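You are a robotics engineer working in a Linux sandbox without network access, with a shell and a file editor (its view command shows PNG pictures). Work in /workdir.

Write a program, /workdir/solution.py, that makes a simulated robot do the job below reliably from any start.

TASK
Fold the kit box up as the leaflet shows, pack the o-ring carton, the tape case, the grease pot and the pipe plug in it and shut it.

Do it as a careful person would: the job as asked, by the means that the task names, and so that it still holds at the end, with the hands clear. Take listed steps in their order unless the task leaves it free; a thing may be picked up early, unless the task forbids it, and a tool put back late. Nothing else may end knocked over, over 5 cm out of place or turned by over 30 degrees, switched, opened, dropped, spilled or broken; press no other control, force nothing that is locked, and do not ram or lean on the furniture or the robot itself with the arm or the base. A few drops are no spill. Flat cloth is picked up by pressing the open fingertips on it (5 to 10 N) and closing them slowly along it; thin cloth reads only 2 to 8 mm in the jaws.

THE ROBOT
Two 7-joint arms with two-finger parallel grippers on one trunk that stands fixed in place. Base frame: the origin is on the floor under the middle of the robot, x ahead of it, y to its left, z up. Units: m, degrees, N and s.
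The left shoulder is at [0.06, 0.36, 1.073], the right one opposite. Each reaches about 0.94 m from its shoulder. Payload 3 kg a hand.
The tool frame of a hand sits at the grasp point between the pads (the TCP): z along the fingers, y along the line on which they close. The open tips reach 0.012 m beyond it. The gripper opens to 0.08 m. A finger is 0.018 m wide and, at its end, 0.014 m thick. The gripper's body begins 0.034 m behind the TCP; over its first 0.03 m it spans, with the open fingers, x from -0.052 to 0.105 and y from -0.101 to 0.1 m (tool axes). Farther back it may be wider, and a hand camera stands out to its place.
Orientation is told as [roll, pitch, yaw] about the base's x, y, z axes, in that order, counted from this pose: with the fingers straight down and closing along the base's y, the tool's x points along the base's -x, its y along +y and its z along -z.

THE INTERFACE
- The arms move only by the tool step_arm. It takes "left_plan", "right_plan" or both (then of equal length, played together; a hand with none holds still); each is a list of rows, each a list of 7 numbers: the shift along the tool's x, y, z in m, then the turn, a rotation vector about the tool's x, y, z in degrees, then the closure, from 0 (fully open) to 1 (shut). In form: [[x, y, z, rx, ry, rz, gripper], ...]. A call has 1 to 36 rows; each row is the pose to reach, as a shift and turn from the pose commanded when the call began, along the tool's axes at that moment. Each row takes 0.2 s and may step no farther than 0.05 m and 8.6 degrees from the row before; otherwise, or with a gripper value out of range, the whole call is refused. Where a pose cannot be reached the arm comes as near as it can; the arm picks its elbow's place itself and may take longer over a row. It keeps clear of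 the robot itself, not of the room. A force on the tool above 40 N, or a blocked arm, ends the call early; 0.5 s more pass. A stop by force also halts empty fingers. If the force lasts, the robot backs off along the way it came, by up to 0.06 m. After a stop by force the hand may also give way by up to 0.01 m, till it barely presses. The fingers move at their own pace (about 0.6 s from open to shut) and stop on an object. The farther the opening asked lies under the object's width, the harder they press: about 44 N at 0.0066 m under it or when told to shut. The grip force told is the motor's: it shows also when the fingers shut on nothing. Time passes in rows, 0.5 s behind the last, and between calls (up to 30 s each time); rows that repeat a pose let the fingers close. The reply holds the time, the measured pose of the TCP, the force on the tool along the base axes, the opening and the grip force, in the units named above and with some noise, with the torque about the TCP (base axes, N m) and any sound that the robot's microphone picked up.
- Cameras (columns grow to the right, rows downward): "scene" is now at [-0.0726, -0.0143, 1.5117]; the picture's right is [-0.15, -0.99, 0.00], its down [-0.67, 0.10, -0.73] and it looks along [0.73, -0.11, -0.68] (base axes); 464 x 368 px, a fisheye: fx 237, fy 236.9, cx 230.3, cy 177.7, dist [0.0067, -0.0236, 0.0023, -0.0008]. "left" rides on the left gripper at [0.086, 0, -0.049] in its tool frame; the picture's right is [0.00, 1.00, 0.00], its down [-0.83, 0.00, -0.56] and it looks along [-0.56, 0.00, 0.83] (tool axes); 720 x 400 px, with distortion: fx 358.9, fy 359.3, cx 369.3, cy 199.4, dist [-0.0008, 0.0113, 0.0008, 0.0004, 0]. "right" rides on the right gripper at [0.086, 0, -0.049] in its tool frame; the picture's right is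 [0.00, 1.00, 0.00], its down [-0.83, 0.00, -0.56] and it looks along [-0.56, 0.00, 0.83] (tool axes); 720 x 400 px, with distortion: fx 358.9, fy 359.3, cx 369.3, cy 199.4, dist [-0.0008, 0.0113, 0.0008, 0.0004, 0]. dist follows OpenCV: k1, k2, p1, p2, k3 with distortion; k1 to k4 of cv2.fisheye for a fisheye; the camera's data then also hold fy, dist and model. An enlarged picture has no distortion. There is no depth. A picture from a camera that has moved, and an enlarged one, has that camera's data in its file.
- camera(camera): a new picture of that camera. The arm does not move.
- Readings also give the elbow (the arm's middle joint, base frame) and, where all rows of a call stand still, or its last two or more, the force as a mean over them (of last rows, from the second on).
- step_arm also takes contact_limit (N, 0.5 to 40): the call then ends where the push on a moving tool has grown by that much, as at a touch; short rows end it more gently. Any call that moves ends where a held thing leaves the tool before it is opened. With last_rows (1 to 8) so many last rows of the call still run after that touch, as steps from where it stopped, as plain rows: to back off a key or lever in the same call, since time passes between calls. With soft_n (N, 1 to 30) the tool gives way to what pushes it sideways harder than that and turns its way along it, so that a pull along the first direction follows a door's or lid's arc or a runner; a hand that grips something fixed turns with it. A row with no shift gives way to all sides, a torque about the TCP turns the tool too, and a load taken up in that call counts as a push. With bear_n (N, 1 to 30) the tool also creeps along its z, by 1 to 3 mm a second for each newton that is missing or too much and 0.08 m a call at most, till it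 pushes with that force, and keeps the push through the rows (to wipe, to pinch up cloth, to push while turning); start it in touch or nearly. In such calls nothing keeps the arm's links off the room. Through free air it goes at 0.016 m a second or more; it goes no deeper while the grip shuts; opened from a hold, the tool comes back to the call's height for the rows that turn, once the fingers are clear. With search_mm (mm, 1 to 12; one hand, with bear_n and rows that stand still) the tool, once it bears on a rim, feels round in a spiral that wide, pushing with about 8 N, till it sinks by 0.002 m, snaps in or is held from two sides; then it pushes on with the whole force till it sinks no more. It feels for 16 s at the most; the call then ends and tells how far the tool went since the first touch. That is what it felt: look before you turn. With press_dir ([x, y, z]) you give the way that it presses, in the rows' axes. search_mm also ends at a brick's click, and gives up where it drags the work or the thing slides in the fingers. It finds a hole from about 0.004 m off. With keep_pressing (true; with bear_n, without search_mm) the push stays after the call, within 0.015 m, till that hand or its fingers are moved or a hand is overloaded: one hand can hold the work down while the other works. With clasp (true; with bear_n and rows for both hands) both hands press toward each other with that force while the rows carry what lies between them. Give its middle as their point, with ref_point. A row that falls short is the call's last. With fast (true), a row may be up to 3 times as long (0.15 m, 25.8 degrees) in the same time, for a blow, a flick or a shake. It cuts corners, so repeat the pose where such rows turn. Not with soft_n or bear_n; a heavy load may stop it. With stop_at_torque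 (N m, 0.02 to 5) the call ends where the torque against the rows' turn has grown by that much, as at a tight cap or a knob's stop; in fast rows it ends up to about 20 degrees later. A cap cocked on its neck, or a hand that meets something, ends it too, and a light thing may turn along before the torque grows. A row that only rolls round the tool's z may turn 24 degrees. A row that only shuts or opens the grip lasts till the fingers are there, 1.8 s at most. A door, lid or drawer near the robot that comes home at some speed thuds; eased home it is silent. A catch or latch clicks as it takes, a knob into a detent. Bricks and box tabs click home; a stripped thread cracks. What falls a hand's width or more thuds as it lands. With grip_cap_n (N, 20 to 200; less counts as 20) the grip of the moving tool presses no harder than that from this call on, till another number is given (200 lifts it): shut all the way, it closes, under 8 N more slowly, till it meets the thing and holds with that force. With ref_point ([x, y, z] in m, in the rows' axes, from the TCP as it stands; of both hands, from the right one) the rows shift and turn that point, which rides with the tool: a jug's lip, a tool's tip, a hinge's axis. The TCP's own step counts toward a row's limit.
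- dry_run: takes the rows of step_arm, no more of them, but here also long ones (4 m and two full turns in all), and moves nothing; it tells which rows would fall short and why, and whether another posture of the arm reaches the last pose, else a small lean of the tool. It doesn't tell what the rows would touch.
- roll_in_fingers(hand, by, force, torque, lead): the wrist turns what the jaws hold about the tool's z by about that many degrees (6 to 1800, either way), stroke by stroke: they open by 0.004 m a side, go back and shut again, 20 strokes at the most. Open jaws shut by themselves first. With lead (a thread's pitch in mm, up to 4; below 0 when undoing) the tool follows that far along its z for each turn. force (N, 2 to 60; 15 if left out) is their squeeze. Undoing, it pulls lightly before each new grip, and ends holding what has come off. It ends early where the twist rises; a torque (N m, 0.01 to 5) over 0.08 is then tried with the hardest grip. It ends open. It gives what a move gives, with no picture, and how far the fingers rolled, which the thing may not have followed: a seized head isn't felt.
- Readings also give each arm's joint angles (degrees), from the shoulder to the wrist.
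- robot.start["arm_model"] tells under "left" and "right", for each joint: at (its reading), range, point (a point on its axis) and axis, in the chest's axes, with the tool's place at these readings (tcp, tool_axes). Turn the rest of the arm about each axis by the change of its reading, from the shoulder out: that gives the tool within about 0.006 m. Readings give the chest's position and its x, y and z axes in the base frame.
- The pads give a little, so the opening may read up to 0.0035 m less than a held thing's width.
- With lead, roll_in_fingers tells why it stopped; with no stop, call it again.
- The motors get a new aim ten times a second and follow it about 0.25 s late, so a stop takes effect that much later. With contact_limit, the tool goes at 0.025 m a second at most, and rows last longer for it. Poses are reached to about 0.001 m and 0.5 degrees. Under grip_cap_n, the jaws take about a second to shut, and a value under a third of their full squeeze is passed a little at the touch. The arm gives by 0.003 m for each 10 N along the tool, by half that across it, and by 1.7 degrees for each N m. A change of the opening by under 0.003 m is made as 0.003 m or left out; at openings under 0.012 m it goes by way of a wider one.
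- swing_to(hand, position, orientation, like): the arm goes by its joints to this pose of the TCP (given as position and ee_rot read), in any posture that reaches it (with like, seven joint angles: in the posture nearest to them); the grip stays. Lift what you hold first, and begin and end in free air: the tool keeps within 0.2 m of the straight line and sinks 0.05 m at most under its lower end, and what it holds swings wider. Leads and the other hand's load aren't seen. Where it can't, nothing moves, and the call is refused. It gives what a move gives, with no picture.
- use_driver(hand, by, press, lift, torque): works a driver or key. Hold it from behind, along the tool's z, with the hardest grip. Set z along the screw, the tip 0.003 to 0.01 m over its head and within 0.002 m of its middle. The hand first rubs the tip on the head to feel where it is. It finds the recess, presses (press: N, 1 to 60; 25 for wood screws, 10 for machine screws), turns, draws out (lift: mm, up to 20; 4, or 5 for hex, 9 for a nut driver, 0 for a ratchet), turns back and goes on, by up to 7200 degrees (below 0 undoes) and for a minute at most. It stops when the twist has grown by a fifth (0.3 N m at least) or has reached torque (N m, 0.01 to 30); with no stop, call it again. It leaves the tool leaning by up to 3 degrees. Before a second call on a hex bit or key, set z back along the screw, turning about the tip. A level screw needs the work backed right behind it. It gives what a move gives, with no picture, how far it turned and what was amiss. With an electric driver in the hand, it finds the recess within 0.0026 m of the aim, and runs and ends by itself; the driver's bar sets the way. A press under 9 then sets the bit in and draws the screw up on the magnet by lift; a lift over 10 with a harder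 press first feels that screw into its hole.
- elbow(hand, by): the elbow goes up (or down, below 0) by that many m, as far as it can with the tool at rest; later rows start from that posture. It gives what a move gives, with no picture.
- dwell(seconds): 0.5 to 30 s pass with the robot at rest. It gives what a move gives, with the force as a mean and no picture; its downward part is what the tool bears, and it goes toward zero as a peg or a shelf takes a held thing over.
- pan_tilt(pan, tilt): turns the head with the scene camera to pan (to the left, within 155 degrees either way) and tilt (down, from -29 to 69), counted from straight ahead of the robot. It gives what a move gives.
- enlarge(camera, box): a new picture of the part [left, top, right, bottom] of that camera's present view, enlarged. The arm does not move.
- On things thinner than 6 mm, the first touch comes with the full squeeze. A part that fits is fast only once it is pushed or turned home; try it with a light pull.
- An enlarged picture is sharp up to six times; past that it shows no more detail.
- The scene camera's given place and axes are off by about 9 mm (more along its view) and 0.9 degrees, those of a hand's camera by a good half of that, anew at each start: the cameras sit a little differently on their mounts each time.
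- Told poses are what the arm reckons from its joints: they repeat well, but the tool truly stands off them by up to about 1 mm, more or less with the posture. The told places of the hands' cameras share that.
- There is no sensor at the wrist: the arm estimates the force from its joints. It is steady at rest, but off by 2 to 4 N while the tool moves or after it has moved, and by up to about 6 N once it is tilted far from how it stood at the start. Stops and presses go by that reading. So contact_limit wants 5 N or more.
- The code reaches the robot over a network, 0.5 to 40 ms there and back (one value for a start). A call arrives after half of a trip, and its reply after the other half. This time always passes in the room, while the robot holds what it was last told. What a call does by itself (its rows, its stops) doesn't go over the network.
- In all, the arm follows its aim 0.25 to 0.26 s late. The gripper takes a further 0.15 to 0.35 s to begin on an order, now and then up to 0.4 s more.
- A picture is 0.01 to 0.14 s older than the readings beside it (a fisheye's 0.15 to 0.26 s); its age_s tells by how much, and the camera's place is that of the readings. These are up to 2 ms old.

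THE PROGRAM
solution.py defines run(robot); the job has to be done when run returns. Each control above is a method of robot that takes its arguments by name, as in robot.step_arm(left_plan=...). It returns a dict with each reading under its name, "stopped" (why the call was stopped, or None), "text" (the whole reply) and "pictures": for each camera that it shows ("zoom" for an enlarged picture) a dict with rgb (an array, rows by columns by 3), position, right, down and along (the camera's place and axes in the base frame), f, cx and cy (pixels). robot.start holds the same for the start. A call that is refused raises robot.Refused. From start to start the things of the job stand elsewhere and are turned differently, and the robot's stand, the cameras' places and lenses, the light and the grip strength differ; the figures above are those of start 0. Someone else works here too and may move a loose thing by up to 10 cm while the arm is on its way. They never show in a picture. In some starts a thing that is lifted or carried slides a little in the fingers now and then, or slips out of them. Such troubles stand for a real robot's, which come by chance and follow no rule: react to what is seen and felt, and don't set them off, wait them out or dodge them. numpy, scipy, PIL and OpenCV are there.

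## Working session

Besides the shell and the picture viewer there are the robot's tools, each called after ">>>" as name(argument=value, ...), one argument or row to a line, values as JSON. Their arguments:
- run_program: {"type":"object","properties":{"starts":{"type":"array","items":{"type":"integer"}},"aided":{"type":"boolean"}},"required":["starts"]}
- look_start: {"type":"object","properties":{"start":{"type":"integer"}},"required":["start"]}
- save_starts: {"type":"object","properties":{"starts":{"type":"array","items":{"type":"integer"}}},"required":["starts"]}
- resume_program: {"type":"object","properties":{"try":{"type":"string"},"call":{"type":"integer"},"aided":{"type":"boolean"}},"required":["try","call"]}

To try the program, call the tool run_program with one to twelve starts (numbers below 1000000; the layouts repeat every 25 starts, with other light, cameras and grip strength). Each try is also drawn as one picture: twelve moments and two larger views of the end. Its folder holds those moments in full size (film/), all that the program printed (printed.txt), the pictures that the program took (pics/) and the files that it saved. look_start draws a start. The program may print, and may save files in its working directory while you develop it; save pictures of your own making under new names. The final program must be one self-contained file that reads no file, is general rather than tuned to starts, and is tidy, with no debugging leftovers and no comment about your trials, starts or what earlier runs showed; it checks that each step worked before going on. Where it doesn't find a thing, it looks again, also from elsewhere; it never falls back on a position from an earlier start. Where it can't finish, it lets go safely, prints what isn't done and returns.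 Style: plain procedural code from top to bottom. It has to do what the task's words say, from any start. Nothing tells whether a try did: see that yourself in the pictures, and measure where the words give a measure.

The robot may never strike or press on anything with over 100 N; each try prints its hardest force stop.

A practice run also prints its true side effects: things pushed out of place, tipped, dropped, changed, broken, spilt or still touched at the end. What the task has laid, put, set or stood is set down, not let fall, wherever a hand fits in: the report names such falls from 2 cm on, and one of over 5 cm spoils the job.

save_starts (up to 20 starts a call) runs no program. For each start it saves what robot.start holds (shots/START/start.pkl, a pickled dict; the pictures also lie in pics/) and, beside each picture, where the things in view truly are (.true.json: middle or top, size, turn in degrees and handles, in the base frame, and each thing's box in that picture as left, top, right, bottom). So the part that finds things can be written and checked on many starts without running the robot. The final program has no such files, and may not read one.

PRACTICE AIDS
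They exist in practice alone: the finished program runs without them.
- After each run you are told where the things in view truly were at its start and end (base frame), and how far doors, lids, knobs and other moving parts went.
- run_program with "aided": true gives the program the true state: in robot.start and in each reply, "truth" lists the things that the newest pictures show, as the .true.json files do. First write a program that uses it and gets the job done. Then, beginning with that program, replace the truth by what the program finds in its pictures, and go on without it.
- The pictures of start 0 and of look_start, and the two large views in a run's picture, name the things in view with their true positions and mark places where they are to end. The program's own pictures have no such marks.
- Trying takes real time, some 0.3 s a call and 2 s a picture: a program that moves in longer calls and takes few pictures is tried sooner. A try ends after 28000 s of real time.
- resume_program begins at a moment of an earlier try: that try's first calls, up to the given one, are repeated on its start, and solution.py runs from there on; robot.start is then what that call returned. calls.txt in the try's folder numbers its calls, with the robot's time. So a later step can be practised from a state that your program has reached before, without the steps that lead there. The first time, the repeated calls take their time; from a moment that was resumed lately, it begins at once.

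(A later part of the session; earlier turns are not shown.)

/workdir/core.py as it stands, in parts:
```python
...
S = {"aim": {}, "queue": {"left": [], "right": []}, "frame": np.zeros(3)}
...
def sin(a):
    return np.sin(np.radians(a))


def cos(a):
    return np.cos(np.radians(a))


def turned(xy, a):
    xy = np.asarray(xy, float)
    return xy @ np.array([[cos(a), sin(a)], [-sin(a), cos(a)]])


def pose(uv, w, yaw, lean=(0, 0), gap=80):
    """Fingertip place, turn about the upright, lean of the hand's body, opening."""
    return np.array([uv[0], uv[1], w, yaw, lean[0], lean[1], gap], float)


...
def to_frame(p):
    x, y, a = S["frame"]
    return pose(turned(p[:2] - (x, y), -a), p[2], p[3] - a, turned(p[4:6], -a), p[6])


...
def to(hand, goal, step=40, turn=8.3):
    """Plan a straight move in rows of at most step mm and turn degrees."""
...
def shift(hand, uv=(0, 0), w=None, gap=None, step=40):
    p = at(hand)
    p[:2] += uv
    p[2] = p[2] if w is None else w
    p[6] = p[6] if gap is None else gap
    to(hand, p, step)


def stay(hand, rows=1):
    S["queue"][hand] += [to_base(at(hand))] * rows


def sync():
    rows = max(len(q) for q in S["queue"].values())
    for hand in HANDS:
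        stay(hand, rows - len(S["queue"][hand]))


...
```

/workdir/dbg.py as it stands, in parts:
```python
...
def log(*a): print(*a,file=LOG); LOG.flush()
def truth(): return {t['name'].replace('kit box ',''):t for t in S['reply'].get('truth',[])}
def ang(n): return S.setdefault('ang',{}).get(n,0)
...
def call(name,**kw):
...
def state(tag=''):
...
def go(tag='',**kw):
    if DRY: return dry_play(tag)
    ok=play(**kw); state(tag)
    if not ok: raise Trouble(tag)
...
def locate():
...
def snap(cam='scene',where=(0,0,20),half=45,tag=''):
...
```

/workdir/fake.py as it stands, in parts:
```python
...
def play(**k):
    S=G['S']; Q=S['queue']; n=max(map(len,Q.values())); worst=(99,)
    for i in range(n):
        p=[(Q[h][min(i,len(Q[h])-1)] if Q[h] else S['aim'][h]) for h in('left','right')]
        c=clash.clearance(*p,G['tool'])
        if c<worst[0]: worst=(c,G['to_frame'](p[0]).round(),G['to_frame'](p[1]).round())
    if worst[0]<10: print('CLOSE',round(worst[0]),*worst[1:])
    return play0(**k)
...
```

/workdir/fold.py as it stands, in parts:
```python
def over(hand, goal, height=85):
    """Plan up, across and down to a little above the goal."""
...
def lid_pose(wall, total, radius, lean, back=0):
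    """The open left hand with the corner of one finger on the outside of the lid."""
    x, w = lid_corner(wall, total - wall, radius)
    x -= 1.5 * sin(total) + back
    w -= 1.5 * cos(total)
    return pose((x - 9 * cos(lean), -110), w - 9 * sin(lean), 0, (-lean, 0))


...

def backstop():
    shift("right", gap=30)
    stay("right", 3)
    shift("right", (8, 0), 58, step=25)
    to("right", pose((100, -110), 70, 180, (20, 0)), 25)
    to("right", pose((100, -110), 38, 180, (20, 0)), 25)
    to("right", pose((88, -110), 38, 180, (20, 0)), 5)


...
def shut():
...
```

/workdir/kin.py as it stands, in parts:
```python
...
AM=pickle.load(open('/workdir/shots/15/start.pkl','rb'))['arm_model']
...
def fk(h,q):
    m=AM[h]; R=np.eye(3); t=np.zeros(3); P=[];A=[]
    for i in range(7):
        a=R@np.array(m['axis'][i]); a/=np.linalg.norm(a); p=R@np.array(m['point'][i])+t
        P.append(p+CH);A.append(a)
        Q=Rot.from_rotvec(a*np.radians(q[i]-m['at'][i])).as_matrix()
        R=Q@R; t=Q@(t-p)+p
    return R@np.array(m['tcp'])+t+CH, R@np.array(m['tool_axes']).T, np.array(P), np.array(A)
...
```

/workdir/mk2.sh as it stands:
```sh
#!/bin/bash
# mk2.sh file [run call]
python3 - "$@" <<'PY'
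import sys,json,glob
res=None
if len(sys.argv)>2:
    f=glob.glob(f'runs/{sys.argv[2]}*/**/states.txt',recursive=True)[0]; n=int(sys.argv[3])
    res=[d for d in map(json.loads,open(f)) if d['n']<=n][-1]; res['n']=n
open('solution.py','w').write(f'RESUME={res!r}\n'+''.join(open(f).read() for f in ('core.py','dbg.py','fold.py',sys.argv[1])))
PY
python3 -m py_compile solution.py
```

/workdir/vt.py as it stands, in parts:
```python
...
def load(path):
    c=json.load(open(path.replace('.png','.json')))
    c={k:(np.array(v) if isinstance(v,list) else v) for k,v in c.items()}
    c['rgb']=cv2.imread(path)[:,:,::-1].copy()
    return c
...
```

```bash
cd /workdir && cat fake.py clash.py vt.py kin.py && sed -n 1,200p steps.py | head -80 && ls runs | tail -5 && ls shots/15 shots/15/pics
```

```text
# offline check of row limits and durations
import numpy as np, importlib.util, sys, os
from scipy.spatial.transform import Rotation as Rot
os.makedirs('/tmp/fk',exist_ok=True); src=open('solution.py').read(); os.chdir('/tmp/fk')
G={}; exec(src,G)
class R:
    t=0
    def __init__(s):
        s.start=s.rep()
    def rep(s):
        d={'t':s.t,'stopped':None,'text':'t:'}
        for h in('left','right'): d.update({h+'_position':[.4,0,1],h+'_ee_rot':[0,0,0],h+'_grip_width':.08,h+'_contact_force':[0,0,0],h+'_joint angles':[0]*7,h+'_elbow':[0,0,0],h+'_finger_force':0})
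        return d
    def step_arm(s,**k):
        for h in('left_plan','right_plan'):
            if h in k:
                P=np.array([[0]*7]+k[h]); assert len(P)<=37
                d=np.linalg.norm(np.diff(P[:,:3],axis=0),axis=1).max(); r=Rot.from_rotvec(P[:,3:6],degrees=True); a=np.degrees((r[:-1].inv()*r[1:]).magnitude()).max()
                if d>.0499 or a>8.59: print('BAD ROW',h,d,a,s.t)
                n=len(P)-1
        s.t+=n*.2+.5; return s.rep()
    def elbow(s,**k): return s.rep()
    def dwell(s,seconds): s.t+=seconds; return s.rep()
for n in('locate','snap','need'): G[n]=lambda *a,**k:None
if G['RESUME'] and 'box' in G['RESUME']: G['S']['frame']=np.array([577,-89,-44.])
sys.path.insert(0,'/workdir'); import clash
play0=G['play']
def play(**k):
    S=G['S']; Q=S['queue']; n=max(map(len,Q.values())); worst=(99,)
    for i in range(n):
        p=[(Q[h][min(i,len(Q[h])-1)] if Q[h] else S['aim'][h]) for h in('left','right')]
        c=clash.clearance(*p,G['tool'])
        if c<worst[0]: worst=(c,G['to_frame'](p[0]).round(),G['to_frame'](p[1]).round())
    if worst[0]<10: print('CLOSE',round(worst[0]),*worst[1:])
    return play0(**k)
G['play']=play
r=R(); G['run'](r); print('sim time',r.t); print([l for l in open('log.txt') if 'TROUBLE' in l])
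# offline hand-hand clearance
import numpy as np
def cloud(gap):
    P=[]
    def box(x0,x1,y0,y1,h0,h1,s=8):
        g=np.stack(np.meshgrid(*[np.linspace(a,b,max(2,int((b-a)/s)+1)) for a,b in((x0,x1),(y0,y1),(h0,h1))],indexing='ij'),-1)
        m=np.ones(g.shape[:3],bool); m[1:-1,1:-1,1:-1]=False; P.append(g[m])
    for s in(1,-1):
        a,b=sorted((s*gap/2,s*(gap/2+14))); box(-9,9,a,b,0,23)
        a,b=sorted((s*gap/2,s*(gap/2+24))); box(-10,10,a,b,23,46)
    box(-24,24,-101,101,46,70); box(-32,32,-101,101,70,120)
    box(-52,-28,-15,15,46,96); box(24,105,-24,24,49,105)
    t=np.radians(np.arange(0,360,12))
    for h in range(120,260,10): P.append(np.c_[48*np.cos(t),48*np.sin(t),t*0+h])
    return np.concatenate(P)
def world(p,tool):
    tcp,A=tool(p); c=cloud(p[6]); return tcp*1000+np.c_[c[:,0],c[:,1],12-c[:,2]]@A.T
def clearance(pl,pr,tool):
    if np.hypot(*(pl[:2]-pr[:2]))>330: return 99
    from scipy.spatial import cKDTree
    return cKDTree(world(pl,tool)).query(world(pr,tool),distance_upper_bound=99)[0].min().clip(0,99)
import numpy as np, cv2, json
def load(path):
    c=json.load(open(path.replace('.png','.json')))
    c={k:(np.array(v) if isinstance(v,list) else v) for k,v in c.items()}
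    c['rgb']=cv2.imread(path)[:,:,::-1].copy()
    return c
def project(c,P):
    P=np.asarray(P,float); d=P-c['position']
    x=d@c['right'];y=d@c['down'];z=d@c['along']
    fy=c.get('fy',c['f']); k=c.get('dist')
    if c.get('model')=='fisheye':
        r=np.hypot(x,y); th=np.arctan2(r,z); t2=th*th
        td=th*(1+k[0]*t2+k[1]*t2**2+k[2]*t2**3+k[3]*t2**4)
        u=td*x/np.maximum(r,1e-9); v=td*y/np.maximum(r,1e-9)
    else:
        z=np.where(z>1e-3,z,1e-3)
        u=x/z; v=y/z
        if k is not None:
            r2=np.minimum(u*u+v*v,4); g=1+k[0]*r2+k[1]*r2**2+k[4]*r2**3
            u,v=u*g+2*k[2]*u*v+k[3]*(r2+2*u*u), v*g+k[2]*(r2+2*v*v)+2*k[3]*u*v
    return np.stack([c['f']*u+c['cx'],fy*v+c['cy']],-1)
def rect(c,org,yaw,w,h,res,z):
    # image up = direction yaw; org = centre
    a=np.radians(yaw); up=np.array([np.cos(a),np.sin(a),0]); rt=np.array([np.sin(a),-np.cos(a),0])
    W,H=int(w/res),int(h/res)
    U,V=np.meshgrid((np.arange(W)-W/2)*res,(H/2-np.arange(H))*res)
    P=np.array([org[0],org[1],z])+U[...,None]*rt+V[...,None]*up
    uv=project(c,P).astype(np.float32)
    im=cv2.remap(c['rgb'],uv[...,0],uv[...,1],cv2.INTER_CUBIC)
    ok=(uv[...,0]>1)&(uv[...,1]>1)&(uv[...,0]<c['rgb'].shape[1]-2)&(uv[...,1]<c['rgb'].shape[0]-2)
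    return im,ok
def save(n,im): cv2.imwrite(n,np.ascontiguousarray(im[:,:,::-1]))
import numpy as np, pickle
from scipy.spatial.transform import Rotation as Rot
AM=pickle.load(open('/workdir/shots/15/start.pkl','rb'))['arm_model']
CH=np.array([0,0,1.073])
def fk(h,q):
    m=AM[h]; R=np.eye(3); t=np.zeros(3); P=[];A=[]
    for i in range(7):
        a=R@np.array(m['axis'][i]); a/=np.linalg.norm(a); p=R@np.array(m['point'][i])+t
        P.append(p+CH);A.append(a)
        Q=Rot.from_rotvec(a*np.radians(q[i]-m['at'][i])).as_matrix()
        R=Q@R; t=Q@(t-p)+p
    return R@np.array(m['tcp'])+t+CH, R@np.array(m['tool_axes']).T, np.array(P), np.array(A)
def ik(h,q,p,Rg,it=12,pull=0.0,q0=None):
    q=np.array(q,float); rng=np.array(AM[h]['range'])
    for _ in range(it):
        x,R,P,A=fk(h,q)
        e=np.r_[p-x,Rot.from_matrix(Rg@R.T).as_rotvec()*.3]
        J=np.r_[np.cross(A,x-P).T,A.T*.3]
        Ji=J.T@np.linalg.inv(J@J.T+1e-5*np.eye(6))
        dq=Ji@e
        if pull: dq+=(np.eye(7)-Ji@J)@np.radians(q0-q)*pull
        q=np.clip(q+np.degrees(dq)*min(1,.3/max(np.abs(dq).max(),1e-9)),rng[:,0],rng[:,1])
        if np.linalg.norm(e)<1e-4 and not pull: break
    x,R,P,A=fk(h,q)
    return q,np.linalg.norm(p-x)*1000,np.degrees(Rot.from_matrix(Rg@R.T).magnitude())
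def segs(h,q):
    x,R,P,A=fk(h,q); return [P[1],P[3],P[5],P[6],x-R[:,2]*.1]
def gap(ql,qr):
    def pts(s): return np.concatenate([np.linspace(s[i],s[i+1],12) for i in range(1,4)])
    a,b=pts(segs('left',ql)),pts(segs('right',qr))
    return np.linalg.norm(a[:,None]-b[None],axis=2).min()*1000
def sd(a): return np.sin(np.radians(a))
def cd(a): return np.cos(np.radians(a))
def locate():
    T=truth()
    if 'kit box' not in T: call('camera',camera='scene'); T=truth()
    k=T['kit box']; M=[(0,0)]; P=[k['centre'][:2]]
    ref={'back wall':(-76.5,0),'front wall':(76.5,0),'left side':(0,-86.5),'right side':(0,86.5)}
    if abs(T.get('back wall',{'now':9})['now'])<2: ref['lid']=(-124.5,0)
    if 'lid' in ref and abs(T.get('lid',{'now':9})['now'])<2: ref.update({'lid flap':(-267.4,0),'left lid wing':(-196.1,-82),'right lid wing':(-196.1,82)})
    for n,m in ref.items():
        if n in T: M.append(m); P.append(T[n]['pivot'][:2])
    M=np.array(M)@[1,1j]; P=np.array(P)@[1000,1000j]
    q=np.sum((P-P.mean())*np.conj(M-M.mean())); q/=abs(q); o=P.mean()-q*M.mean()
    S['box']=(np.array([o.real,o.imag,760.]),rz(np.degrees(np.angle(q))))
    log('box',S['box'][0],round(np.degrees(np.angle(q)),1)); keep()
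def P3(uv,w): return np.array([uv[0],uv[1],w],float)
def rise(h,w):
    p,R=cmd(h); return (P3(p,w),R)
def travel(w=110,**goal):
    """up, across, and stay at height w over the goal (uv,R,grip)"""
    W={}
    for h,(uv,R,g) in goal.items():
        p,Rc=cmd(h); W[h]=[(P3(p,max(w,p[2])),Rc),(P3(uv,w),R,g)]
    go(**W,tag='travel')
def press(h,uv,R,newton=20):
    w=3+9*abs(R[2,0])+54*abs(R[2,1])
    go(**{h:(P3(uv,w+12),R)},speed=30)
    go(**{h:(P3(uv,w-newton/2.4),R)},speed=5,hold=1,tag='press')
def drag(goal,yaw):
    for i in range(3):
        locate(); o,B=S['box']
        d=B.T@(P3(goal,760)-o); Q=B.T@rz(yaw); a=np.degrees(np.arctan2(Q[1,0],Q[0,0]))
        log('off',d,a)
        if np.hypot(*d[:2])<6 and abs(a)<2: return
        A={'left':np.array([-200.,0,0]),'right':np.array([20.,0,0])}; R={'left':ori(0),'right':ori(180)}
        if i==0: travel(left=(A['left'],R['left'],.5),right=(A['right'],R['right'],.5))
        go(**{h:(P3(A[h],14),R[h]) for h in A})
        go(**{h:(P3(A[h],-0.5),R[h]) for h in A},speed=5,hold=1)
        W={h:[(P3(rz(a*k)@A[h]+d*k,-.5),rz(a*k)@R[h]) for k in (.25,.5,.75,1)] for h in A}
        go(**W,speed=6,hold=1,tag='drag')
        go(**{h:rise(h,20) for h in A},speed=8)
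def pad_lift(h,c,n,L,yaw,top,lean_end=3,I=4.5):
    c=np.array(c,float); n=np.array(n,float)
    def at(r,a,lean,dw=0):
        R=ori(yaw,*(lean*n))
        return (P3(c+n*(r*cd(a)-40*cd(lean)),.7+r*sd(a)+40*sd(lean)+dw),R,0)
    go(**{h:at(L+7,0,3,12)},speed=30)
    go(**{h:[at(L+7,0,3,-1.5),at(L-I,0,3,-1.2)]},speed=3,hold=2,tag='pad')
    A=np.linspace(0,top,int(top/7)+1)[1:]
    go(**{h:[at(L-I,a,3+(lean_end-3)*a/top) for a in A]},speed=5,hold=1,tag='lifted')
    go(**{h:at(L+15,top-8,lean_end)},speed=8,hold=1,tag='off')
def push_over(h,c,n,L,yaw,start,end,lean_end=8,r=33,g=0):
    c=np.array(c,float); n=np.array(n,float)
    def at(a,lean,out=0):
        R=ori(yaw,*(lean*n))
        if a<90: x,w=L*cd(a)+1.5*sd(a),1.5+(r+(L-r)*(90-a)/90*.3)*sd(a)-6*cd(a)
        else: x,w=r*cd(a)+1.5*sd(a),1.5+r*sd(a)-1.5*cd(a)
        return (P3(c+n*(x+9*cd(lean)+out),w-9*sd(lean)),R,g)
    go(**{h:at(start,0,10)},speed=30)
    A=np.linspace(start,end,9)
    go(**{h:[at(a,lean_end*min(1,(a-start)/(90-start))) for a in A]},speed=5,hold=2,tag='pushed')
    go(**{h:at(end,lean_end,30)},speed=6,hold=1,tag='off')
def sides():
    Ry=ori(90,0,-20); Ly=ori(-90,0,20)
    travel(left=((0,100),ori(0,0,3),0),right=((0,-55),Ry,0))
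    press('right',(0,-55),Ry)
    pad_lift('left',(0,86.5),(0,1),47.8,0,60,12)
    snap()
    travel(left=((0,90),Ly,0),right=((0,-110),ori(180,0,-3),0))
    locate()
    press('left',(0,55),Ly)
    pad_lift('right',(0,-86.5),(0,-1),47.8,180,60,12)
    snap()
    travel(right=((0,-145),ori(90),0))
    push_over('right',(0,-86.5),(0,-1),47.8,90,40,108)
    snap()
    Ry=ori(90,0,-10)
    travel(left=((0,145),ori(-90),0),right=((0,-40),Ry,0))
    locate()
    press('right',(0,-40),Ry,15)
042_start15
043_start15
044_start15
045_start15
046_start15
shots/15:
pics
start.pkl

shots/15/pics:
000_left.json
000_left.png
000_left.true.json
000_right.json
000_right.png
000_right.true.json
000_scene.json
000_scene.png
000_scene.true.json
```

View /workdir/v/leaf.png

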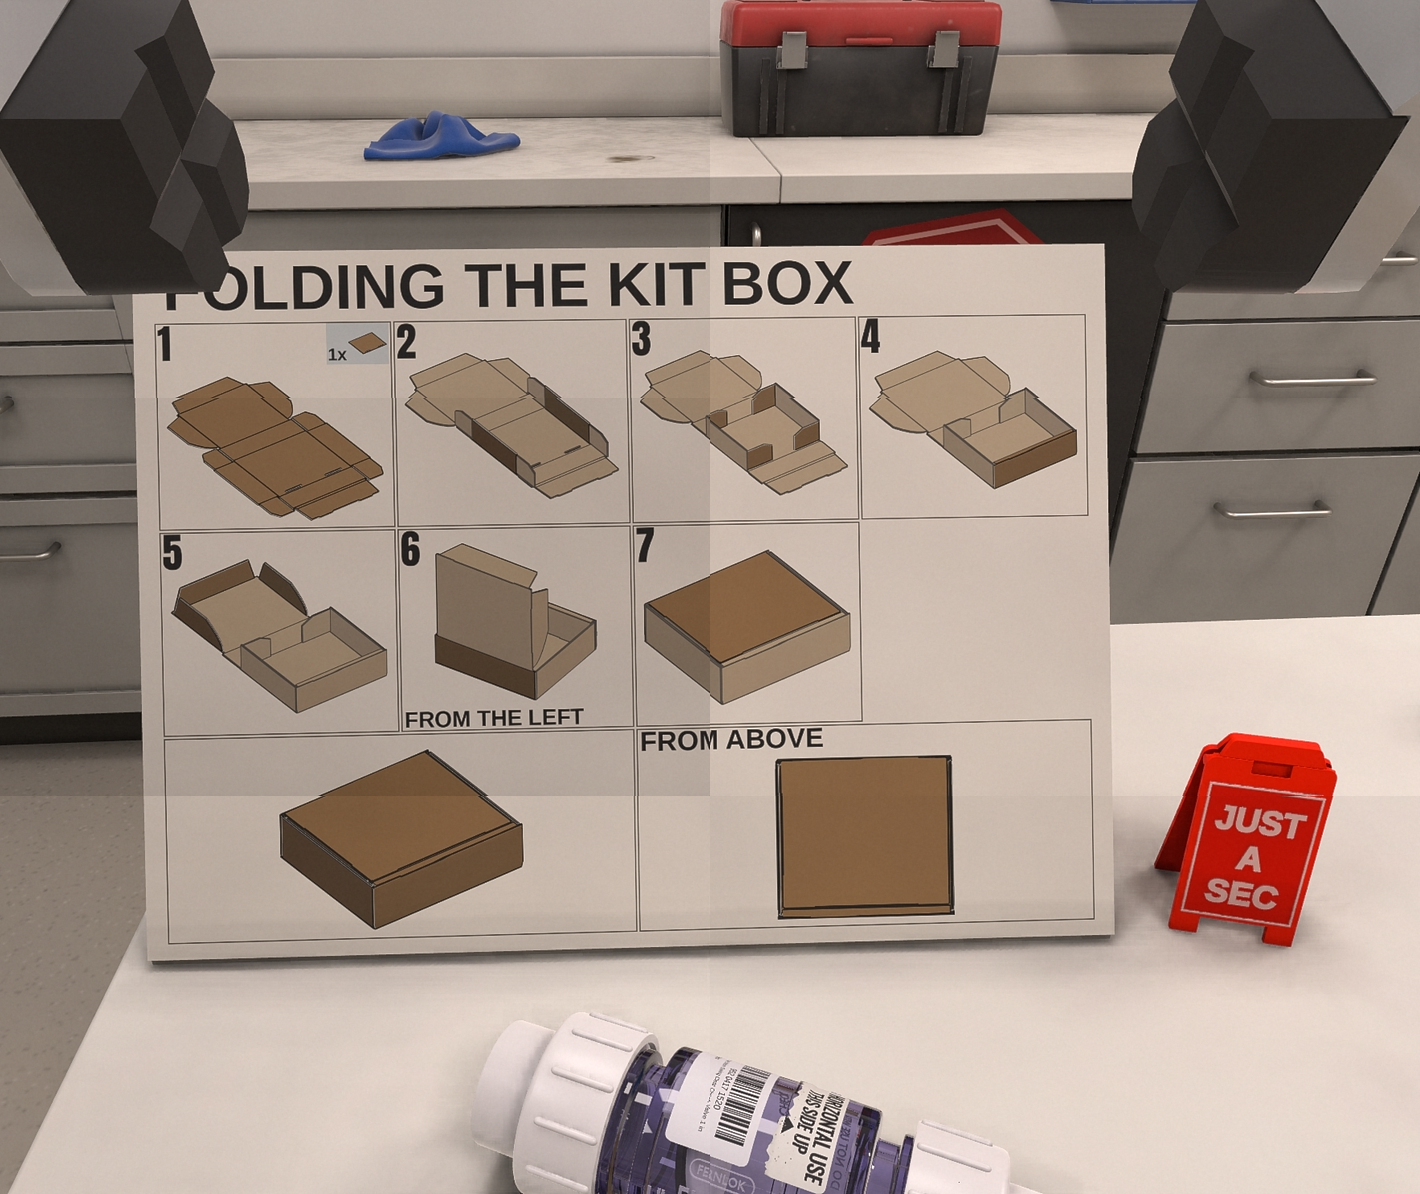

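View /workdir/start0/pics/000_scene.png

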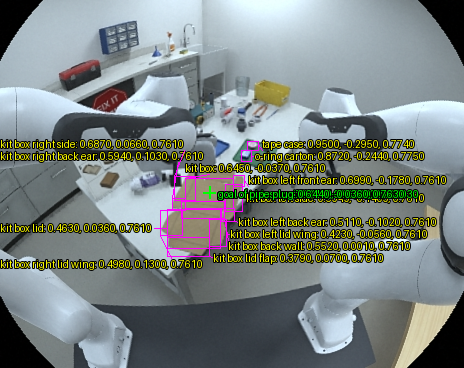

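```bash
cd /workdir && cat geo.py maps.py | head -80; python3 - <<'E'
import json,glob,numpy as np
for s in range(25):
    T={}
    for c in('scene','left','right'):
        j=json.load(open(f'shots/{s}/pics/000_{c}.true.json'))
        if s==15 and c=='scene': print(json.dumps(j)[:2500])
        for t in (j if isinstance(j,list) else j.get('things',j)): T[t['name']]=t
    if s==15: print(list(T))
E
```

```text
import json,numpy as np,collections
A=collections.defaultdict(list)
for s in range(25):
    T={}
    for c in ['scene','left','right']:
        for t in json.load(open(f'shots/{s}/pics/000_{c}.true.json'))['things']: T[t['name']]=t
    k=T['kit box']; c=np.array(k['centre'][:2])
    pts=[np.array(T[n][f][:2]) for n in ('kit box lid flap','kit box lid') if n in T for f in ('pivot','centre')]
    d=sum(c-p for p in pts) if pts else None
    if d is None: continue
    a=np.arctan2(d[1],d[0]); B=np.array([[np.cos(a),np.sin(a)],[-np.sin(a),np.cos(a)]])
    for n,t in T.items():
        if n.startswith('kit box'):
            for f in ('pivot','centre','top'):
                if f in t: A[n,f].append(B@(np.array(t[f][:2])-c)*1000)
    if 'clear check valve' in T: print(s,T['clear check valve']['centre'],T['clear check valve']['yaw'])
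for k in sorted(A): print(k,len(A[k]),np.round(np.mean(A[k],0),1))
from vt import *
import pickle
ims=[]
for s in (15,21,6,4,10,22):
    d=pickle.load(open(f'shots/{s}/start.pkl','rb'))
    T={}
    for c in ['scene','left','right']:
        for t in json.load(open(f'shots/{s}/pics/000_{c}.true.json'))['things']: T[t['name']]=t
    v=np.array(T['clear check valve']['centre'][:2]); a=np.array([.7071,-.7071]); n=np.array([.7071,.7071])
    org=v+0.08*a-0.17*n
    P=d.get('pictures',d); out=None
    for c in ('scene','left','right'):
        im,ok=rect(P[c],org,-45,0.6,0.9,0.0015,0.76)
        if out is None: out=im
        else: out[ok]=im[ok]
    im=np.ascontiguousarray(out)
    for x in np.arange(-0.3,.51,0.1):
        for y in np.arange(-0.4,0.11,0.1):
            cv2.circle(im,(int(im.shape[1]/2-(y+0.17)/0.0015),int(im.shape[0]/2-(x-0.08)/0.0015)),2 if abs(y)>.01 or abs(x)>.01 else 4,(255,0,0),-1)
    cv2.putText(im,str(s),(5,25),0,1,(255,0,0),2)
    ims.append(im)
save('v/a.png',np.vstack([np.hstack(ims[i*3:i*3+3]) for i in range(2)]))
for s in range(25):
    T={}
    for c in ['scene','left','right']:
        for t in json.load(open(f'shots/{s}/pics/000_{c}.true.json'))['things']: T[t['name']]=t
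    if 'clear check valve' not in T: continue
    v=np.array(T['clear check valve']['centre'][:2])
    f=lambda p:np.round([(p-v)@a*1000,(p-v)@n*1000])
    print(s,'tray',f((np.array(T['tape case']['centre'][:2])+T['grease pot']['centre'][:2])/2),T['tape case']['yaw'],'box',f(np.array(T['kit box']['centre'][:2])),T['kit box']['yaw']-45)
{"time_s": 0.0, "things": [{"name": "kit box", "centre": [0.621, -0.054, 0.761], "size": [0.173, 0.153, 0.003], "yaw": 53.0, "tilt": 0, "foot_top_z": [0.76, 0.763], "box": [258, 257, 314, 302]}, {"name": "o-ring carton", "centre": [0.851, -0.284, 0.775], "size": [0.056, 0.038, 0.022], "yaw": -46.0, "tilt": 0, "foot_top_z": [0.764, 0.786], "box": [327, 239, 340, 251]}, {"name": "kit box inside", "top": [0.62, -0.053, 0.763], "size": [0.146, 0.116], "yaw": 53.0}, {"name": "tape case", "centre": [0.915, -0.352, 0.774], "size": [0.052, 0.052, 0.02], "yaw": -46.0, "tilt": 0, "foot_top_z": [0.764, 0.784], "box": [339, 232, 350, 243]}, {"name": "grease pot", "centre": [0.791, -0.343, 0.775], "size": [0.036, 0.036, 0.022], "yaw": -46.0, "tilt": 0, "foot_top_z": [0.764, 0.786], "box": [343, 249, 351, 258]}, {"name": "pipe plug", "centre": [0.856, -0.41, 0.775], "size": [0.032, 0.032, 0.023], "yaw": -31.0, "tilt": 0, "foot_top_z": [0.764, 0.787], "box": [352, 241, 360, 250]}, {"name": "kit box back wall", "centre": [0.54, 0.006, 0.761], "moves": "turns", "axis": [0.59, 0.8, 0.0], "pivot": [0.56, -0.008, 0.761], "now": 0.0, "shut_open": [90.0, 0.0], "box": [250, 275, 292, 309]}, {"name": "kit box right side", "centre": [0.687, 0.035, 0.761], "moves": "turns", "axis": [0.8, -0.59, 0.0], "pivot": [0.673, 0.016, 0.761], "now": -0.0, "shut_open": [90.0, 0.0], "box": [251, 254, 282, 276]}, {"name": "kit box right back ear", "centre": [0.606, 0.095, 0.761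], "handles": [[0.587, 0.103, 0.761]], "moves": "turns", "axis": [0.59, 0.8, 0.0], "pivot": [0.629, 0.079, 0.761], "now": -0.0, "shut_open": [90.0, 0.0], "box": [244, 270, 259, 283]}, {"name": "outlet tailpiece", "centre": [0.753, 0.084, 0.791], "size": [0.049, 0.049, 0.032], "yaw": -159.0, "tilt": 90, "foot_top_z": [0.766, 0.815]}, {"name": "outlet union nut", "centre": [0.746, 0.101, 0.791], "size": [0.061, 0.061, 0.029], "yaw": 21.0, "tilt": 90, "foot_top_z": [0.76, 0.821], "box": [251, 242, 260, 256]}, {"name": "clear check valve", "centre": [0.724, 0.158, 0.791], "size": [0.061, 0.061, 0.192], "yaw": 21.0, "tilt": 90, "foot_top_z": [0.76, 0.821], "box": [232, 243, 253, 258]}, {"name": "kit box front wall", "centre": [0.702, -0.114, 0.761], "moves": "turns", "axis": [-0.59, -0.8, 0.0], "pivot": [0.683, -0.099, 0.761], "now": 0.0, "shut_open": [90.0, 0.0], "box": [281, 252, 321, 281]}, {"name": "kit box lid", "centre": [0.463, 0.063, 0.761], "moves": "turns", "axis": [0.59, 0.8, 0.0], "pivot": [0.521, 0.02, 0.761], "now
['kit box', 'o-ring carton', 'kit box inside', 'tape case', 'grease pot', 'pipe plug', 'kit box back wall', 'kit box right side', 'kit box right back ear', 'outlet tailpiece', 'outlet union nut', 'clear check valve', 'kit box front wall', 'kit box lid', 'kit box right lid wing', 'kit box right front ear']
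```

```bash
cd /workdir && ls v | head -100; ls runs/046_start15 runs/046_start15/*; cat runs/046_start15/printed.txt | tail
```

```text
a.png
all_left.png
all_right.png
all_scene.png
blank.png
leaf.png
snaps.png
t.png
runs/046_start15/calls.txt
runs/046_start15/film.png
runs/046_start15/joints.txt
runs/046_start15/log.txt
runs/046_start15/printed.txt
runs/046_start15/snaps.png
runs/046_start15/solution.py
runs/046_start15/states.txt

runs/046_start15:
calls.txt
film
film.png
joints.txt
log.txt
pics
printed.txt
snaps.png
solution.py
states.txt

runs/046_start15/film:
00_222s.png
01_236s.png
02_236s.png
03_253s.png
04_267s.png
05_283s.png
06_283s.png
07_298s.png
08_314s.png
09_319s.png
10_319s.png
11_319s.png

runs/046_start15/pics:
136_right.json
136_right.png
150_scene.json
150_scene.png
151_zoom.json
151_zoom.png
```

```bash
cd /workdir && python3 - <<'E'
import json,glob,numpy as np
a=np.array([.7071,-.7071]); n=np.array([.7071,.7071])
for s in range(25):
    T={}
    for c in('scene','left','right'):
        j=json.load(open(f'shots/{s}/pics/000_{c}.true.json'))
        for t in j['things']: T[t['name']]=t
    if 'clear check valve' not in T: print(s,'no valve',list(T)); continue
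    v=np.array(T['clear check valve']['centre'][:2])
    f=lambda p:np.round([(np.array(p[:2])-v)@a*1000+262,(np.array(p[:2])-v)@n*1000+387]).astype(int)
    c0=v*1000+(330-262)*a+(100-387)*n
    print(s,'canon',c0.round().astype(int),'box',f(T['kit box']['centre']),int(T['kit box']['yaw']-45),*[f"{k[:4]} {f(T[k]['centre'])} r{np.hypot(T[k]['centre'][0]-.06,T[k]['centre'][1]+.36)*1000:.0f}" for k in('o-ring carton','tape case','grease pot','pipe plug') if k in T],T['o-ring carton']['yaw'],T['pipe plug']['yaw'])
E
```

```text
0 no valve ['kit box', 'o-ring carton', 'kit box inside', 'tape case', 'grease pot', 'pipe plug', 'kit box lid flap', 'kit box lid', 'kit box left lid wing', 'kit box right lid wing', 'kit box back wall', 'kit box left back ear', 'kit box right back ear', 'kit box left side', 'kit box right side', 'kit box left front ear']
1 canon [ 534 -128] box [314 160] -17 o-ri [683 172] r776 tape [776 181] r847 grea [693  89] r724 pipe [786  99] r801 -38.0 -23.0
2 canon [569 -22] box [360 171] 9 o-ri [688 161] r816 tape [782 164] r876 grea [693  78] r753 pipe [785  82] r818 -43.0 -28.0
3 canon [ 498 -164] box [351 147] 26 o-ri [686 157] r730 tape [778 154] r797 grea [684  74] r674 pipe [777  72] r747 -46.0 -31.0
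4 canon [569 -22] box [405 130] 0 o-ri [697 184] r839 tape [789 182] r895 grea [698 100] r773 pipe [790 101] r835 -45.0 -30.0
5 canon [ 534 -128] box [314 129] 11 o-ri [671 172] r767 tape [764 171] r831 grea [671  88] r707 pipe [765  88] r778 -45.0 -30.0
6 canon [569 -93] box [353 128] 5 o-ri [660 167] r794 tape [753 169] r857 grea [664  83] r733 pipe [756  86] r802 -43.0 -28.0
7 canon [ 498 -164] box [355 147] 5 o-ri [683 163] r732 tape [775 158] r798 grea [680  79] r674 pipe [773  76] r746 -47.0 -32.0Traceback (most recent call last):
  File "<stdin>", line 12, in <module>
KeyError: 'pipe plug'
```

View /workdir/runs/046_start15/film.png

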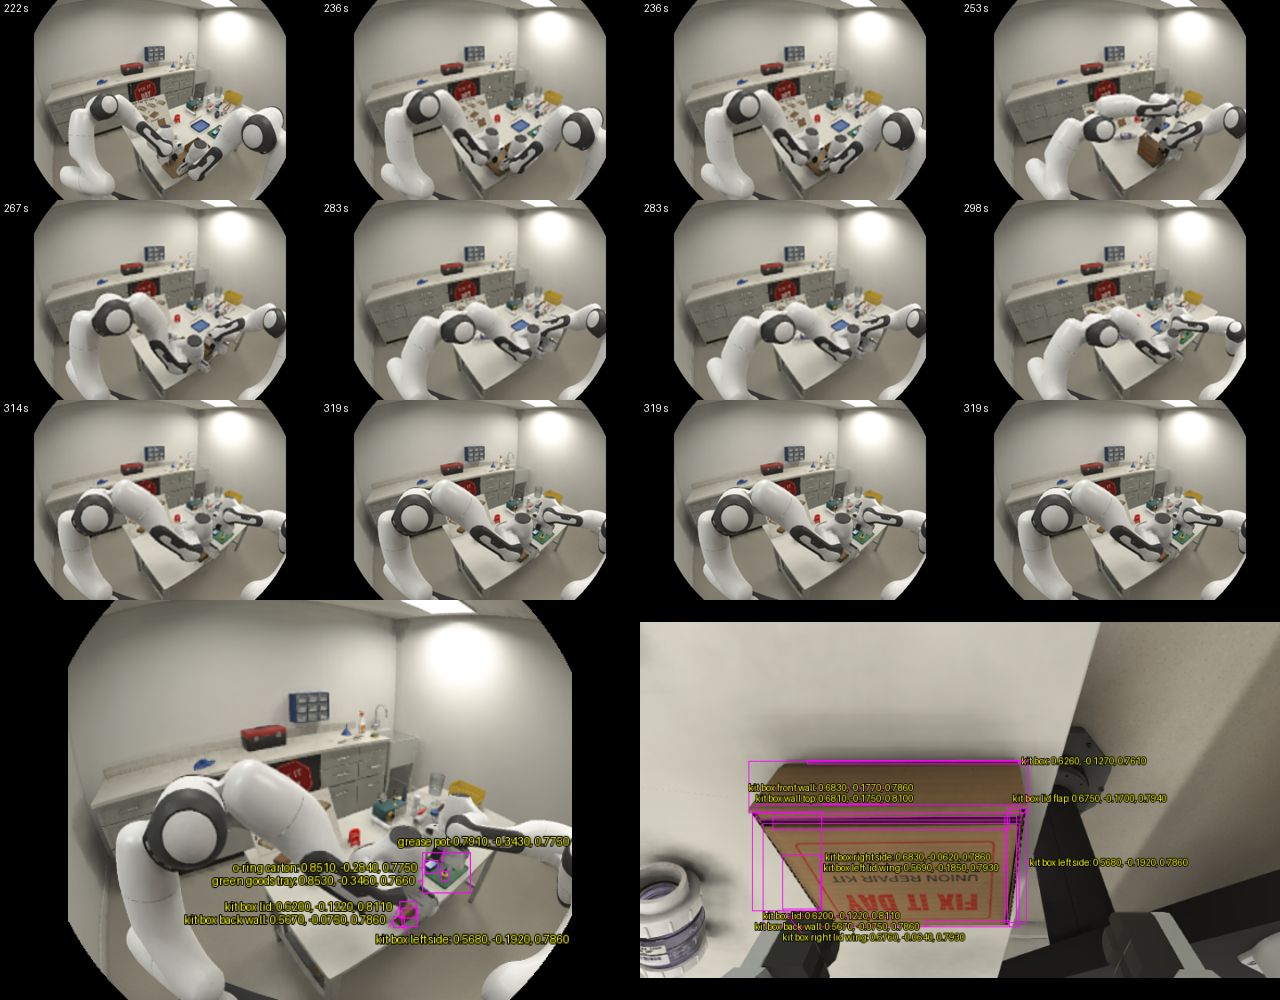

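View /workdir/v/a.png

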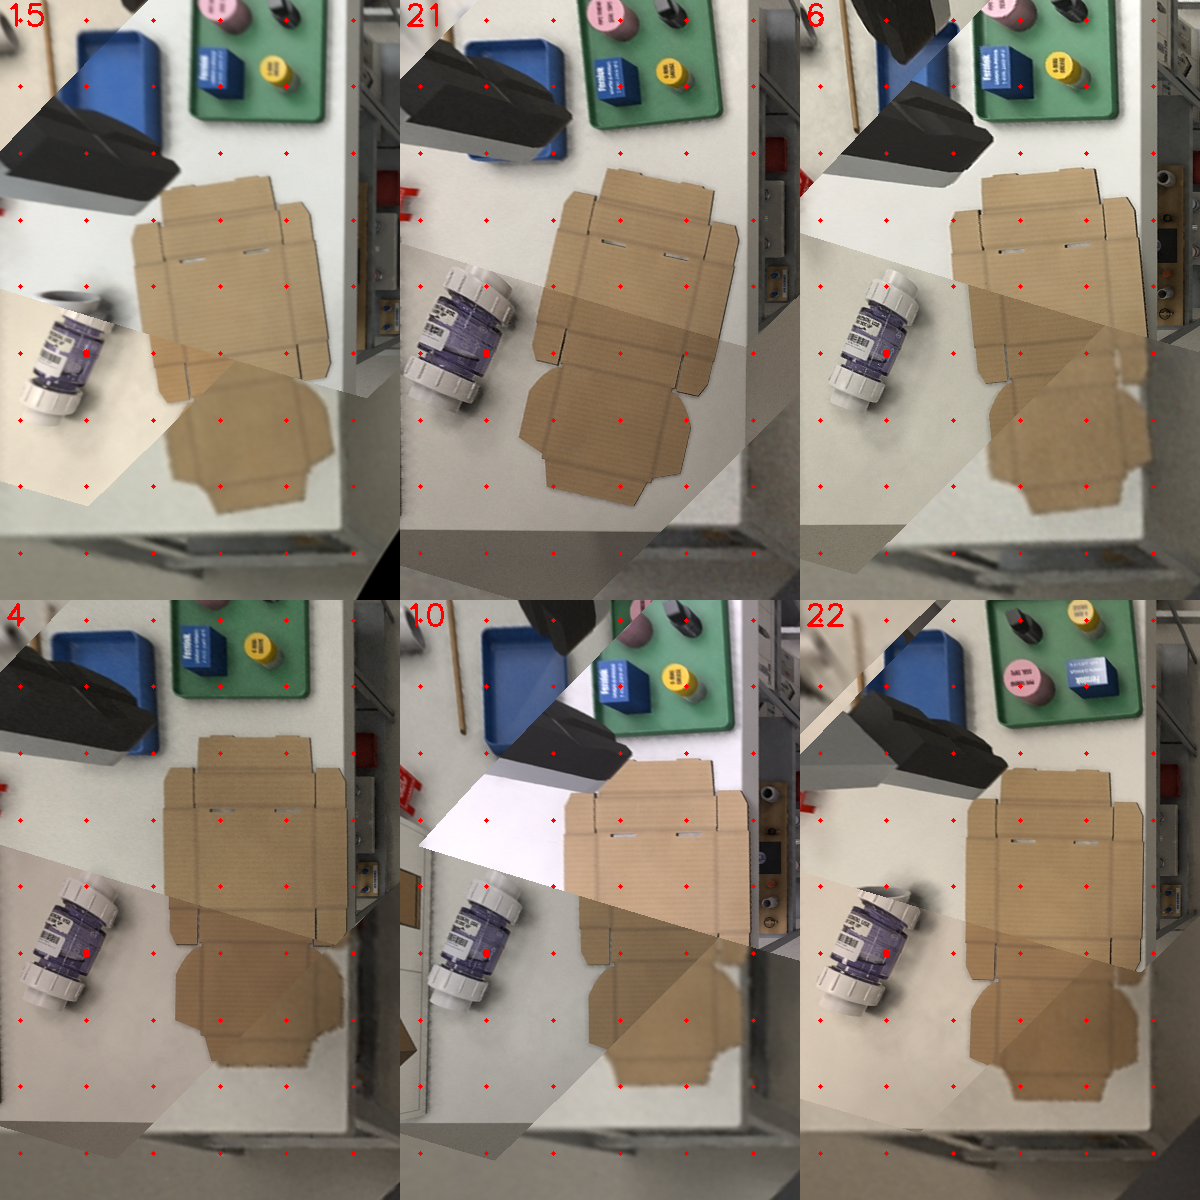

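```bash
cd /workdir && cat > lay.py <<'E'
import json,glob,numpy as np
a=np.array([.7071,-.7071]); n=np.array([.7071,.7071])
LAY={}
for s in range(25):
    T={}
    for c in('scene','left','right'):
        j=json.load(open(f'/workdir/shots/{s}/pics/000_{c}.true.json'))
        for t in j['things']: T[t['name']]=t
    LAY[s]=T
if __name__=='__main__':
  for s,T in LAY.items():
    if 'clear check valve' not in T: print(s,'no valve',T['kit box']['centre'],T['tape case']['centre']); continue
    v=np.array(T['clear check valve']['centre'][:2])
    f=lambda p:np.round([(np.array(p[:2])-v)@a*1000+262,(np.array(p[:2])-v)@n*1000+387]).astype(int)
    c0=v*1000+(330-262)*a+(100-387)*n
    print(s,'canon',c0.round().astype(int),'box',f(T['kit box']['centre']),int(T['kit box']['yaw']-45),*[f"{k[:4]} {f(T[k]['centre'])} r{np.hypot(T[k]['centre'][0]-.06,T[k]['centre'][1]+.36)*1000:.0f}" for k in('o-ring carton','tape case','grease pot','pipe plug') if k in T],T['o-ring carton']['yaw'],T.get('pipe plug',{}).get('yaw'))
E
python3 lay.py
```

```text
0 no valve [0.645, -0.037, 0.761] [0.95, -0.295, 0.774]
1 canon [ 534 -128] box [314 160] -17 o-ri [683 172] r776 tape [776 181] r847 grea [693  89] r724 pipe [786  99] r801 -38.0 -23.0
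2 canon [569 -22] box [360 171] 9 o-ri [688 161] r816 tape [782 164] r876 grea [693  78] r753 pipe [785  82] r818 -43.0 -28.0
3 canon [ 498 -164] box [351 147] 26 o-ri [686 157] r730 tape [778 154] r797 grea [684  74] r674 pipe [777  72] r747 -46.0 -31.0
4 canon [569 -22] box [405 130] 0 o-ri [697 184] r839 tape [789 182] r895 grea [698 100] r773 pipe [790 101] r835 -45.0 -30.0
5 canon [ 534 -128] box [314 129] 11 o-ri [671 172] r767 tape [764 171] r831 grea [671  88] r707 pipe [765  88] r778 -45.0 -30.0
6 canon [569 -93] box [353 128] 5 o-ri [660 167] r794 tape [753 169] r857 grea [664  83] r733 pipe [756  86] r802 -43.0 -28.0
7 canon [ 498 -164] box [355 147] 5 o-ri [683 163] r732 tape [775 158] r798 grea [680  79] r674 pipe [773  76] r746 -47.0 -32.0
8 canon [569 -23] box [353 178] -19 o-ri [678 152] r802 tape [770 169] r872 grea [695  70] r748 -34.0 None
9 canon [569 -22] box [391 139] -7 o-ri [658 159] r797 tape [751 164] r856 grea [664  76] r733 pipe [756  82] r797 -42.0 -27.0
10 canon [569 -22] box [369 121] 1 o-ri [642 147] r778 tape [735 150] r836 grea [647  63] r712 pipe [739  68] r776 -42.0 -27.0
11 canon [569 -22] box [362 165] 27 o-ri [734 174] r853 tape [735  81] r783 grea [649 171] r802 pipe [654  77] r728 -132.0 -117.0
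12 canon [ 534 -128] box [371 168] -1 o-ri [664 166] r758 tape [757 158] r818 grea [659  82] r694 pipe [751  76] r760 -49.0 -34.0
13 canon [569 -93] box [338 196] -3 o-ri [643 185] r798 tape [734 166] r841 grea [626 103] r723 pipe [717  84] r772 -57.0 -42.0
14 canon [569 -22] box [405 162] 29 o-ri [689 165] r819 tape [782 162] r875 grea [690  81] r753 pipe [782  80] r815 -45.0 -30.0
15 canon [569 -93] box [339 164] 8 o-ri [664 164] r795 tape [758 161] r855 grea [664  80] r731 pipe [757  79] r798 -46.0 -31.0
16 no valve [0.643, 0.01, 0.761] [0.915, -0.27, 0.774]
17 canon [569 -22] box [353 189] 13 o-ri [730  96] r791 tape [637  91] r729 grea [724 180] r852 pipe [632 173] r794 139.0 154.0
18 canon [569 -22] box [372 142] -8 o-ri [681 169] r818 tape [773 183] r885 grea [695  86] r761 pipe [787 103] r834 -35.0 -20.0
19 canon [569 -22] box [326 173] -20 o-ri [686 176] r827 tape [780 176] r884 grea [688  93] r761 pipe [781  94] r824 -44.0 -29.0
20 no valve [0.622, 0.048, 0.761] [0.885, -0.276, 0.774]
21 canon [569 -93] box [353 165] -12 o-ri [663 176] r803 tape [755 184] r869 grea [671  92] r745 pipe [764 103] r819 -39.0 -24.0
22 canon [ 498 -164] box [353 138] -1 o-ri [658  66] r649 tape [652 159] r707 grea [742  74] r720 pipe [733 166] r771 51.0 66.0
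23 canon [569 -22] box [319 175] -15 o-ri [723  74] r770 tape [633  98] r732 grea [743 156] r845 pipe [652 178] r809 122.0 137.0
24 canon [569 -22] box [334 154] 9 o-ri [649 188] r816 tape [742 181] r864 grea [645 104] r744 pipe [739 100] r800 -47.0 -32.0
```

```bash
cd /workdir && cat >> fold.py <<'E'


SHOULDER = np.array([60.0, -360.0])
ITEMS = {"tape case": (52, 52, 20, (-24, -26)), "o-ring carton": (56, 38, 22, (29, 27)),
         "grease pot": (36, 36, 22, (34, -36)), "pipe plug": (32, 32, 23, (-32, 38))}


def pick_pose(place, yaw, w, gap):
    """The right hand at a thing, leaning toward its shoulder as far as its reach asks for."""
    back = turned((1, 0), yaw)
    for lean in range(0, 40):
        wrist = place + back * (222 * sin(lean) + w * np.tan(np.radians(lean)) * 0) - SHOULDER
        wrist = np.linalg.norm(wrist) - 88 * cos(lean)
        if np.hypot(wrist, 313 - w - 222 * cos(lean) - 88 * -sin(lean)) < 700:
            break
    return to_frame(pose(place - back * 7 * sin(lean), w + sin(lean) * 2, yaw, back * lean, gap)), lean


def pack(name):
    length, width, height, slot = ITEMS[name]
    place, turn = find(name)
    yaw = np.degrees(np.arctan2(*(SHOULDER - place)[::-1])) % 360
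    if length > width:
        yaw += (turn - yaw + 90) % 180 - 90
    grip, lean = pick_pose(place, yaw, 11, min(width + 22, 80))
    above = grip + np.array([*grip[4:6] * 1.0, 65, 0, 0, 0, 0])
    over("right", above)
    go('over ' + name); log(lean); snap('right')
    to("right", grip, 20)
    stay("right")
    shift("right", gap=0)
    stay("right", 8)
    go('gripped', grip_cap_n=20)
    to("right", above + (0, 0, 20, 0, 0, 0, -above[6]), 20)
    to("right", pose(slot, 96, 180, gap=0), 35)
    go('over box'); snap('right')
    low = 3 + length / 2 * sin(lean) + height / 2 * cos(lean) - 4 + 3 * sin(lean)
    shift("right", w=low + 8, step=20)
    go('low')
    shift("right", w=max(low - 4, 7), step=2)
    play(contact_limit=6); state('down')
    shift("right", gap=width + 9)
    stay("right", 4)
    shift("right", w=96, step=25)
    go('placed')
    t = truth().get(name)
    if t: log(name, to_frame(pose(np.array(t['centre']) * 1000, t['centre'][2] * 1000 - 760, 0))[:3], t['tilt'], t['yaw'] - S['frame'][2])
E
cat > e1.py <<'E'
DEBUG=False
KNOWN={'tape case':(915,-352,0),'o-ring carton':(851,-284,-46),'grease pot':(791,-343,0),'pipe plug':(856,-410,0)}
def find(name):
    k=KNOWN[name]; return np.array(k[:2],float),k[2]
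def job():
    to("left", lid_pose(50, 80, 45, 18, 8), 10); shift('left',(-90,0),step=25); sync()
    shift("right", gap=30); stay("right", 3); shift("right", (8, 0), 90, step=25)
    go('free'); locate()
    for n in ITEMS: pack(n)
    snap('right')
    locate()
    to("left", lid_pose(50, 80, 45, 18, 8), 20)
    to("right", pose((100, -110), 96, 180, (20, 0)), 35)
    backstop(); go('backstop')
    for wall in np.linspace(50, 92, 7)[1:]:
        to("left", lid_pose(wall, np.interp(wall, [42, 92], [90, 120]), 40, 18))
    shut()
    for w in (53,60,75):
        shift('left',w=w,step=3); stay('left',2)
    shift('left',(-130,0),200); sync(); shift('right',(15,-60),150); go('free')
    call('dwell',seconds=4); state('later'); log(ang('lid'),ang('back wall'))
E
python3 - <<'E'
import re
s=open('/workdir/fold.py').read()
s=s.replace('''def backstop():
    shift("right", gap=30)
    stay("right", 3)
    shift("right", (8, 0), 58, step=25)
    to(''','''def backstop():
    to(''')
open('/workdir/fold.py','w').write(s)
E
python3 - <<'E'
import sys; sys.path.insert(0,'/workdir')
from kin import *
q=[0,20,0,60,0,70,0]
x,R,P,A=fk('right',q); print(x,R[:,2]); print((P*1000).round()); print(((P-x)@R*1000).round()); print(AM['right']['range'])
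E
```

```text
[ 0.78915143 -0.36007     1.35433704] [ 5.00084820e-01 -6.86933916e-05 -8.65976436e-01]
[[  60. -360. 1073.]
 [  60. -360. 1073.]
 [ 168. -360. 1370.]
 [ 246. -360. 1342.]
 [ 609. -360. 1490.]
 [ 609. -360. 1490.]
 [ 739. -360. 1441.]]
[[ 772.    0. -121.]
 [ 772.    0. -121.]
 [ 530.   -0. -324.]
 [ 477.   -0. -261.]
 [  88.   -0. -207.]
 [  88.   -0. -207.]
 [  -0.    0. -100.]]
[[-164.0, 164.0], [-99.0, 99.0], [-164.0, 164.0], [6.0, 174.0], [-164.0, 164.0], [-33.0, 179.0], [-209.0, 119.0]]
```

```bash
cd /workdir && ./mk2.sh e1.py 046 94 && python3 fake.py
```

```text
sim time 90.09999999999998
[]
```

>>> resume_program(
  try="046",
  call=94,
  aided=true,
)

```text
refused: try: one of 035_start15, 036_start15, 037_start15, 038_start15, 039_start15, 040_start15, 041_start15, 042_start15, 043_start15, 044_start15, 045_start15, 046_start15
```

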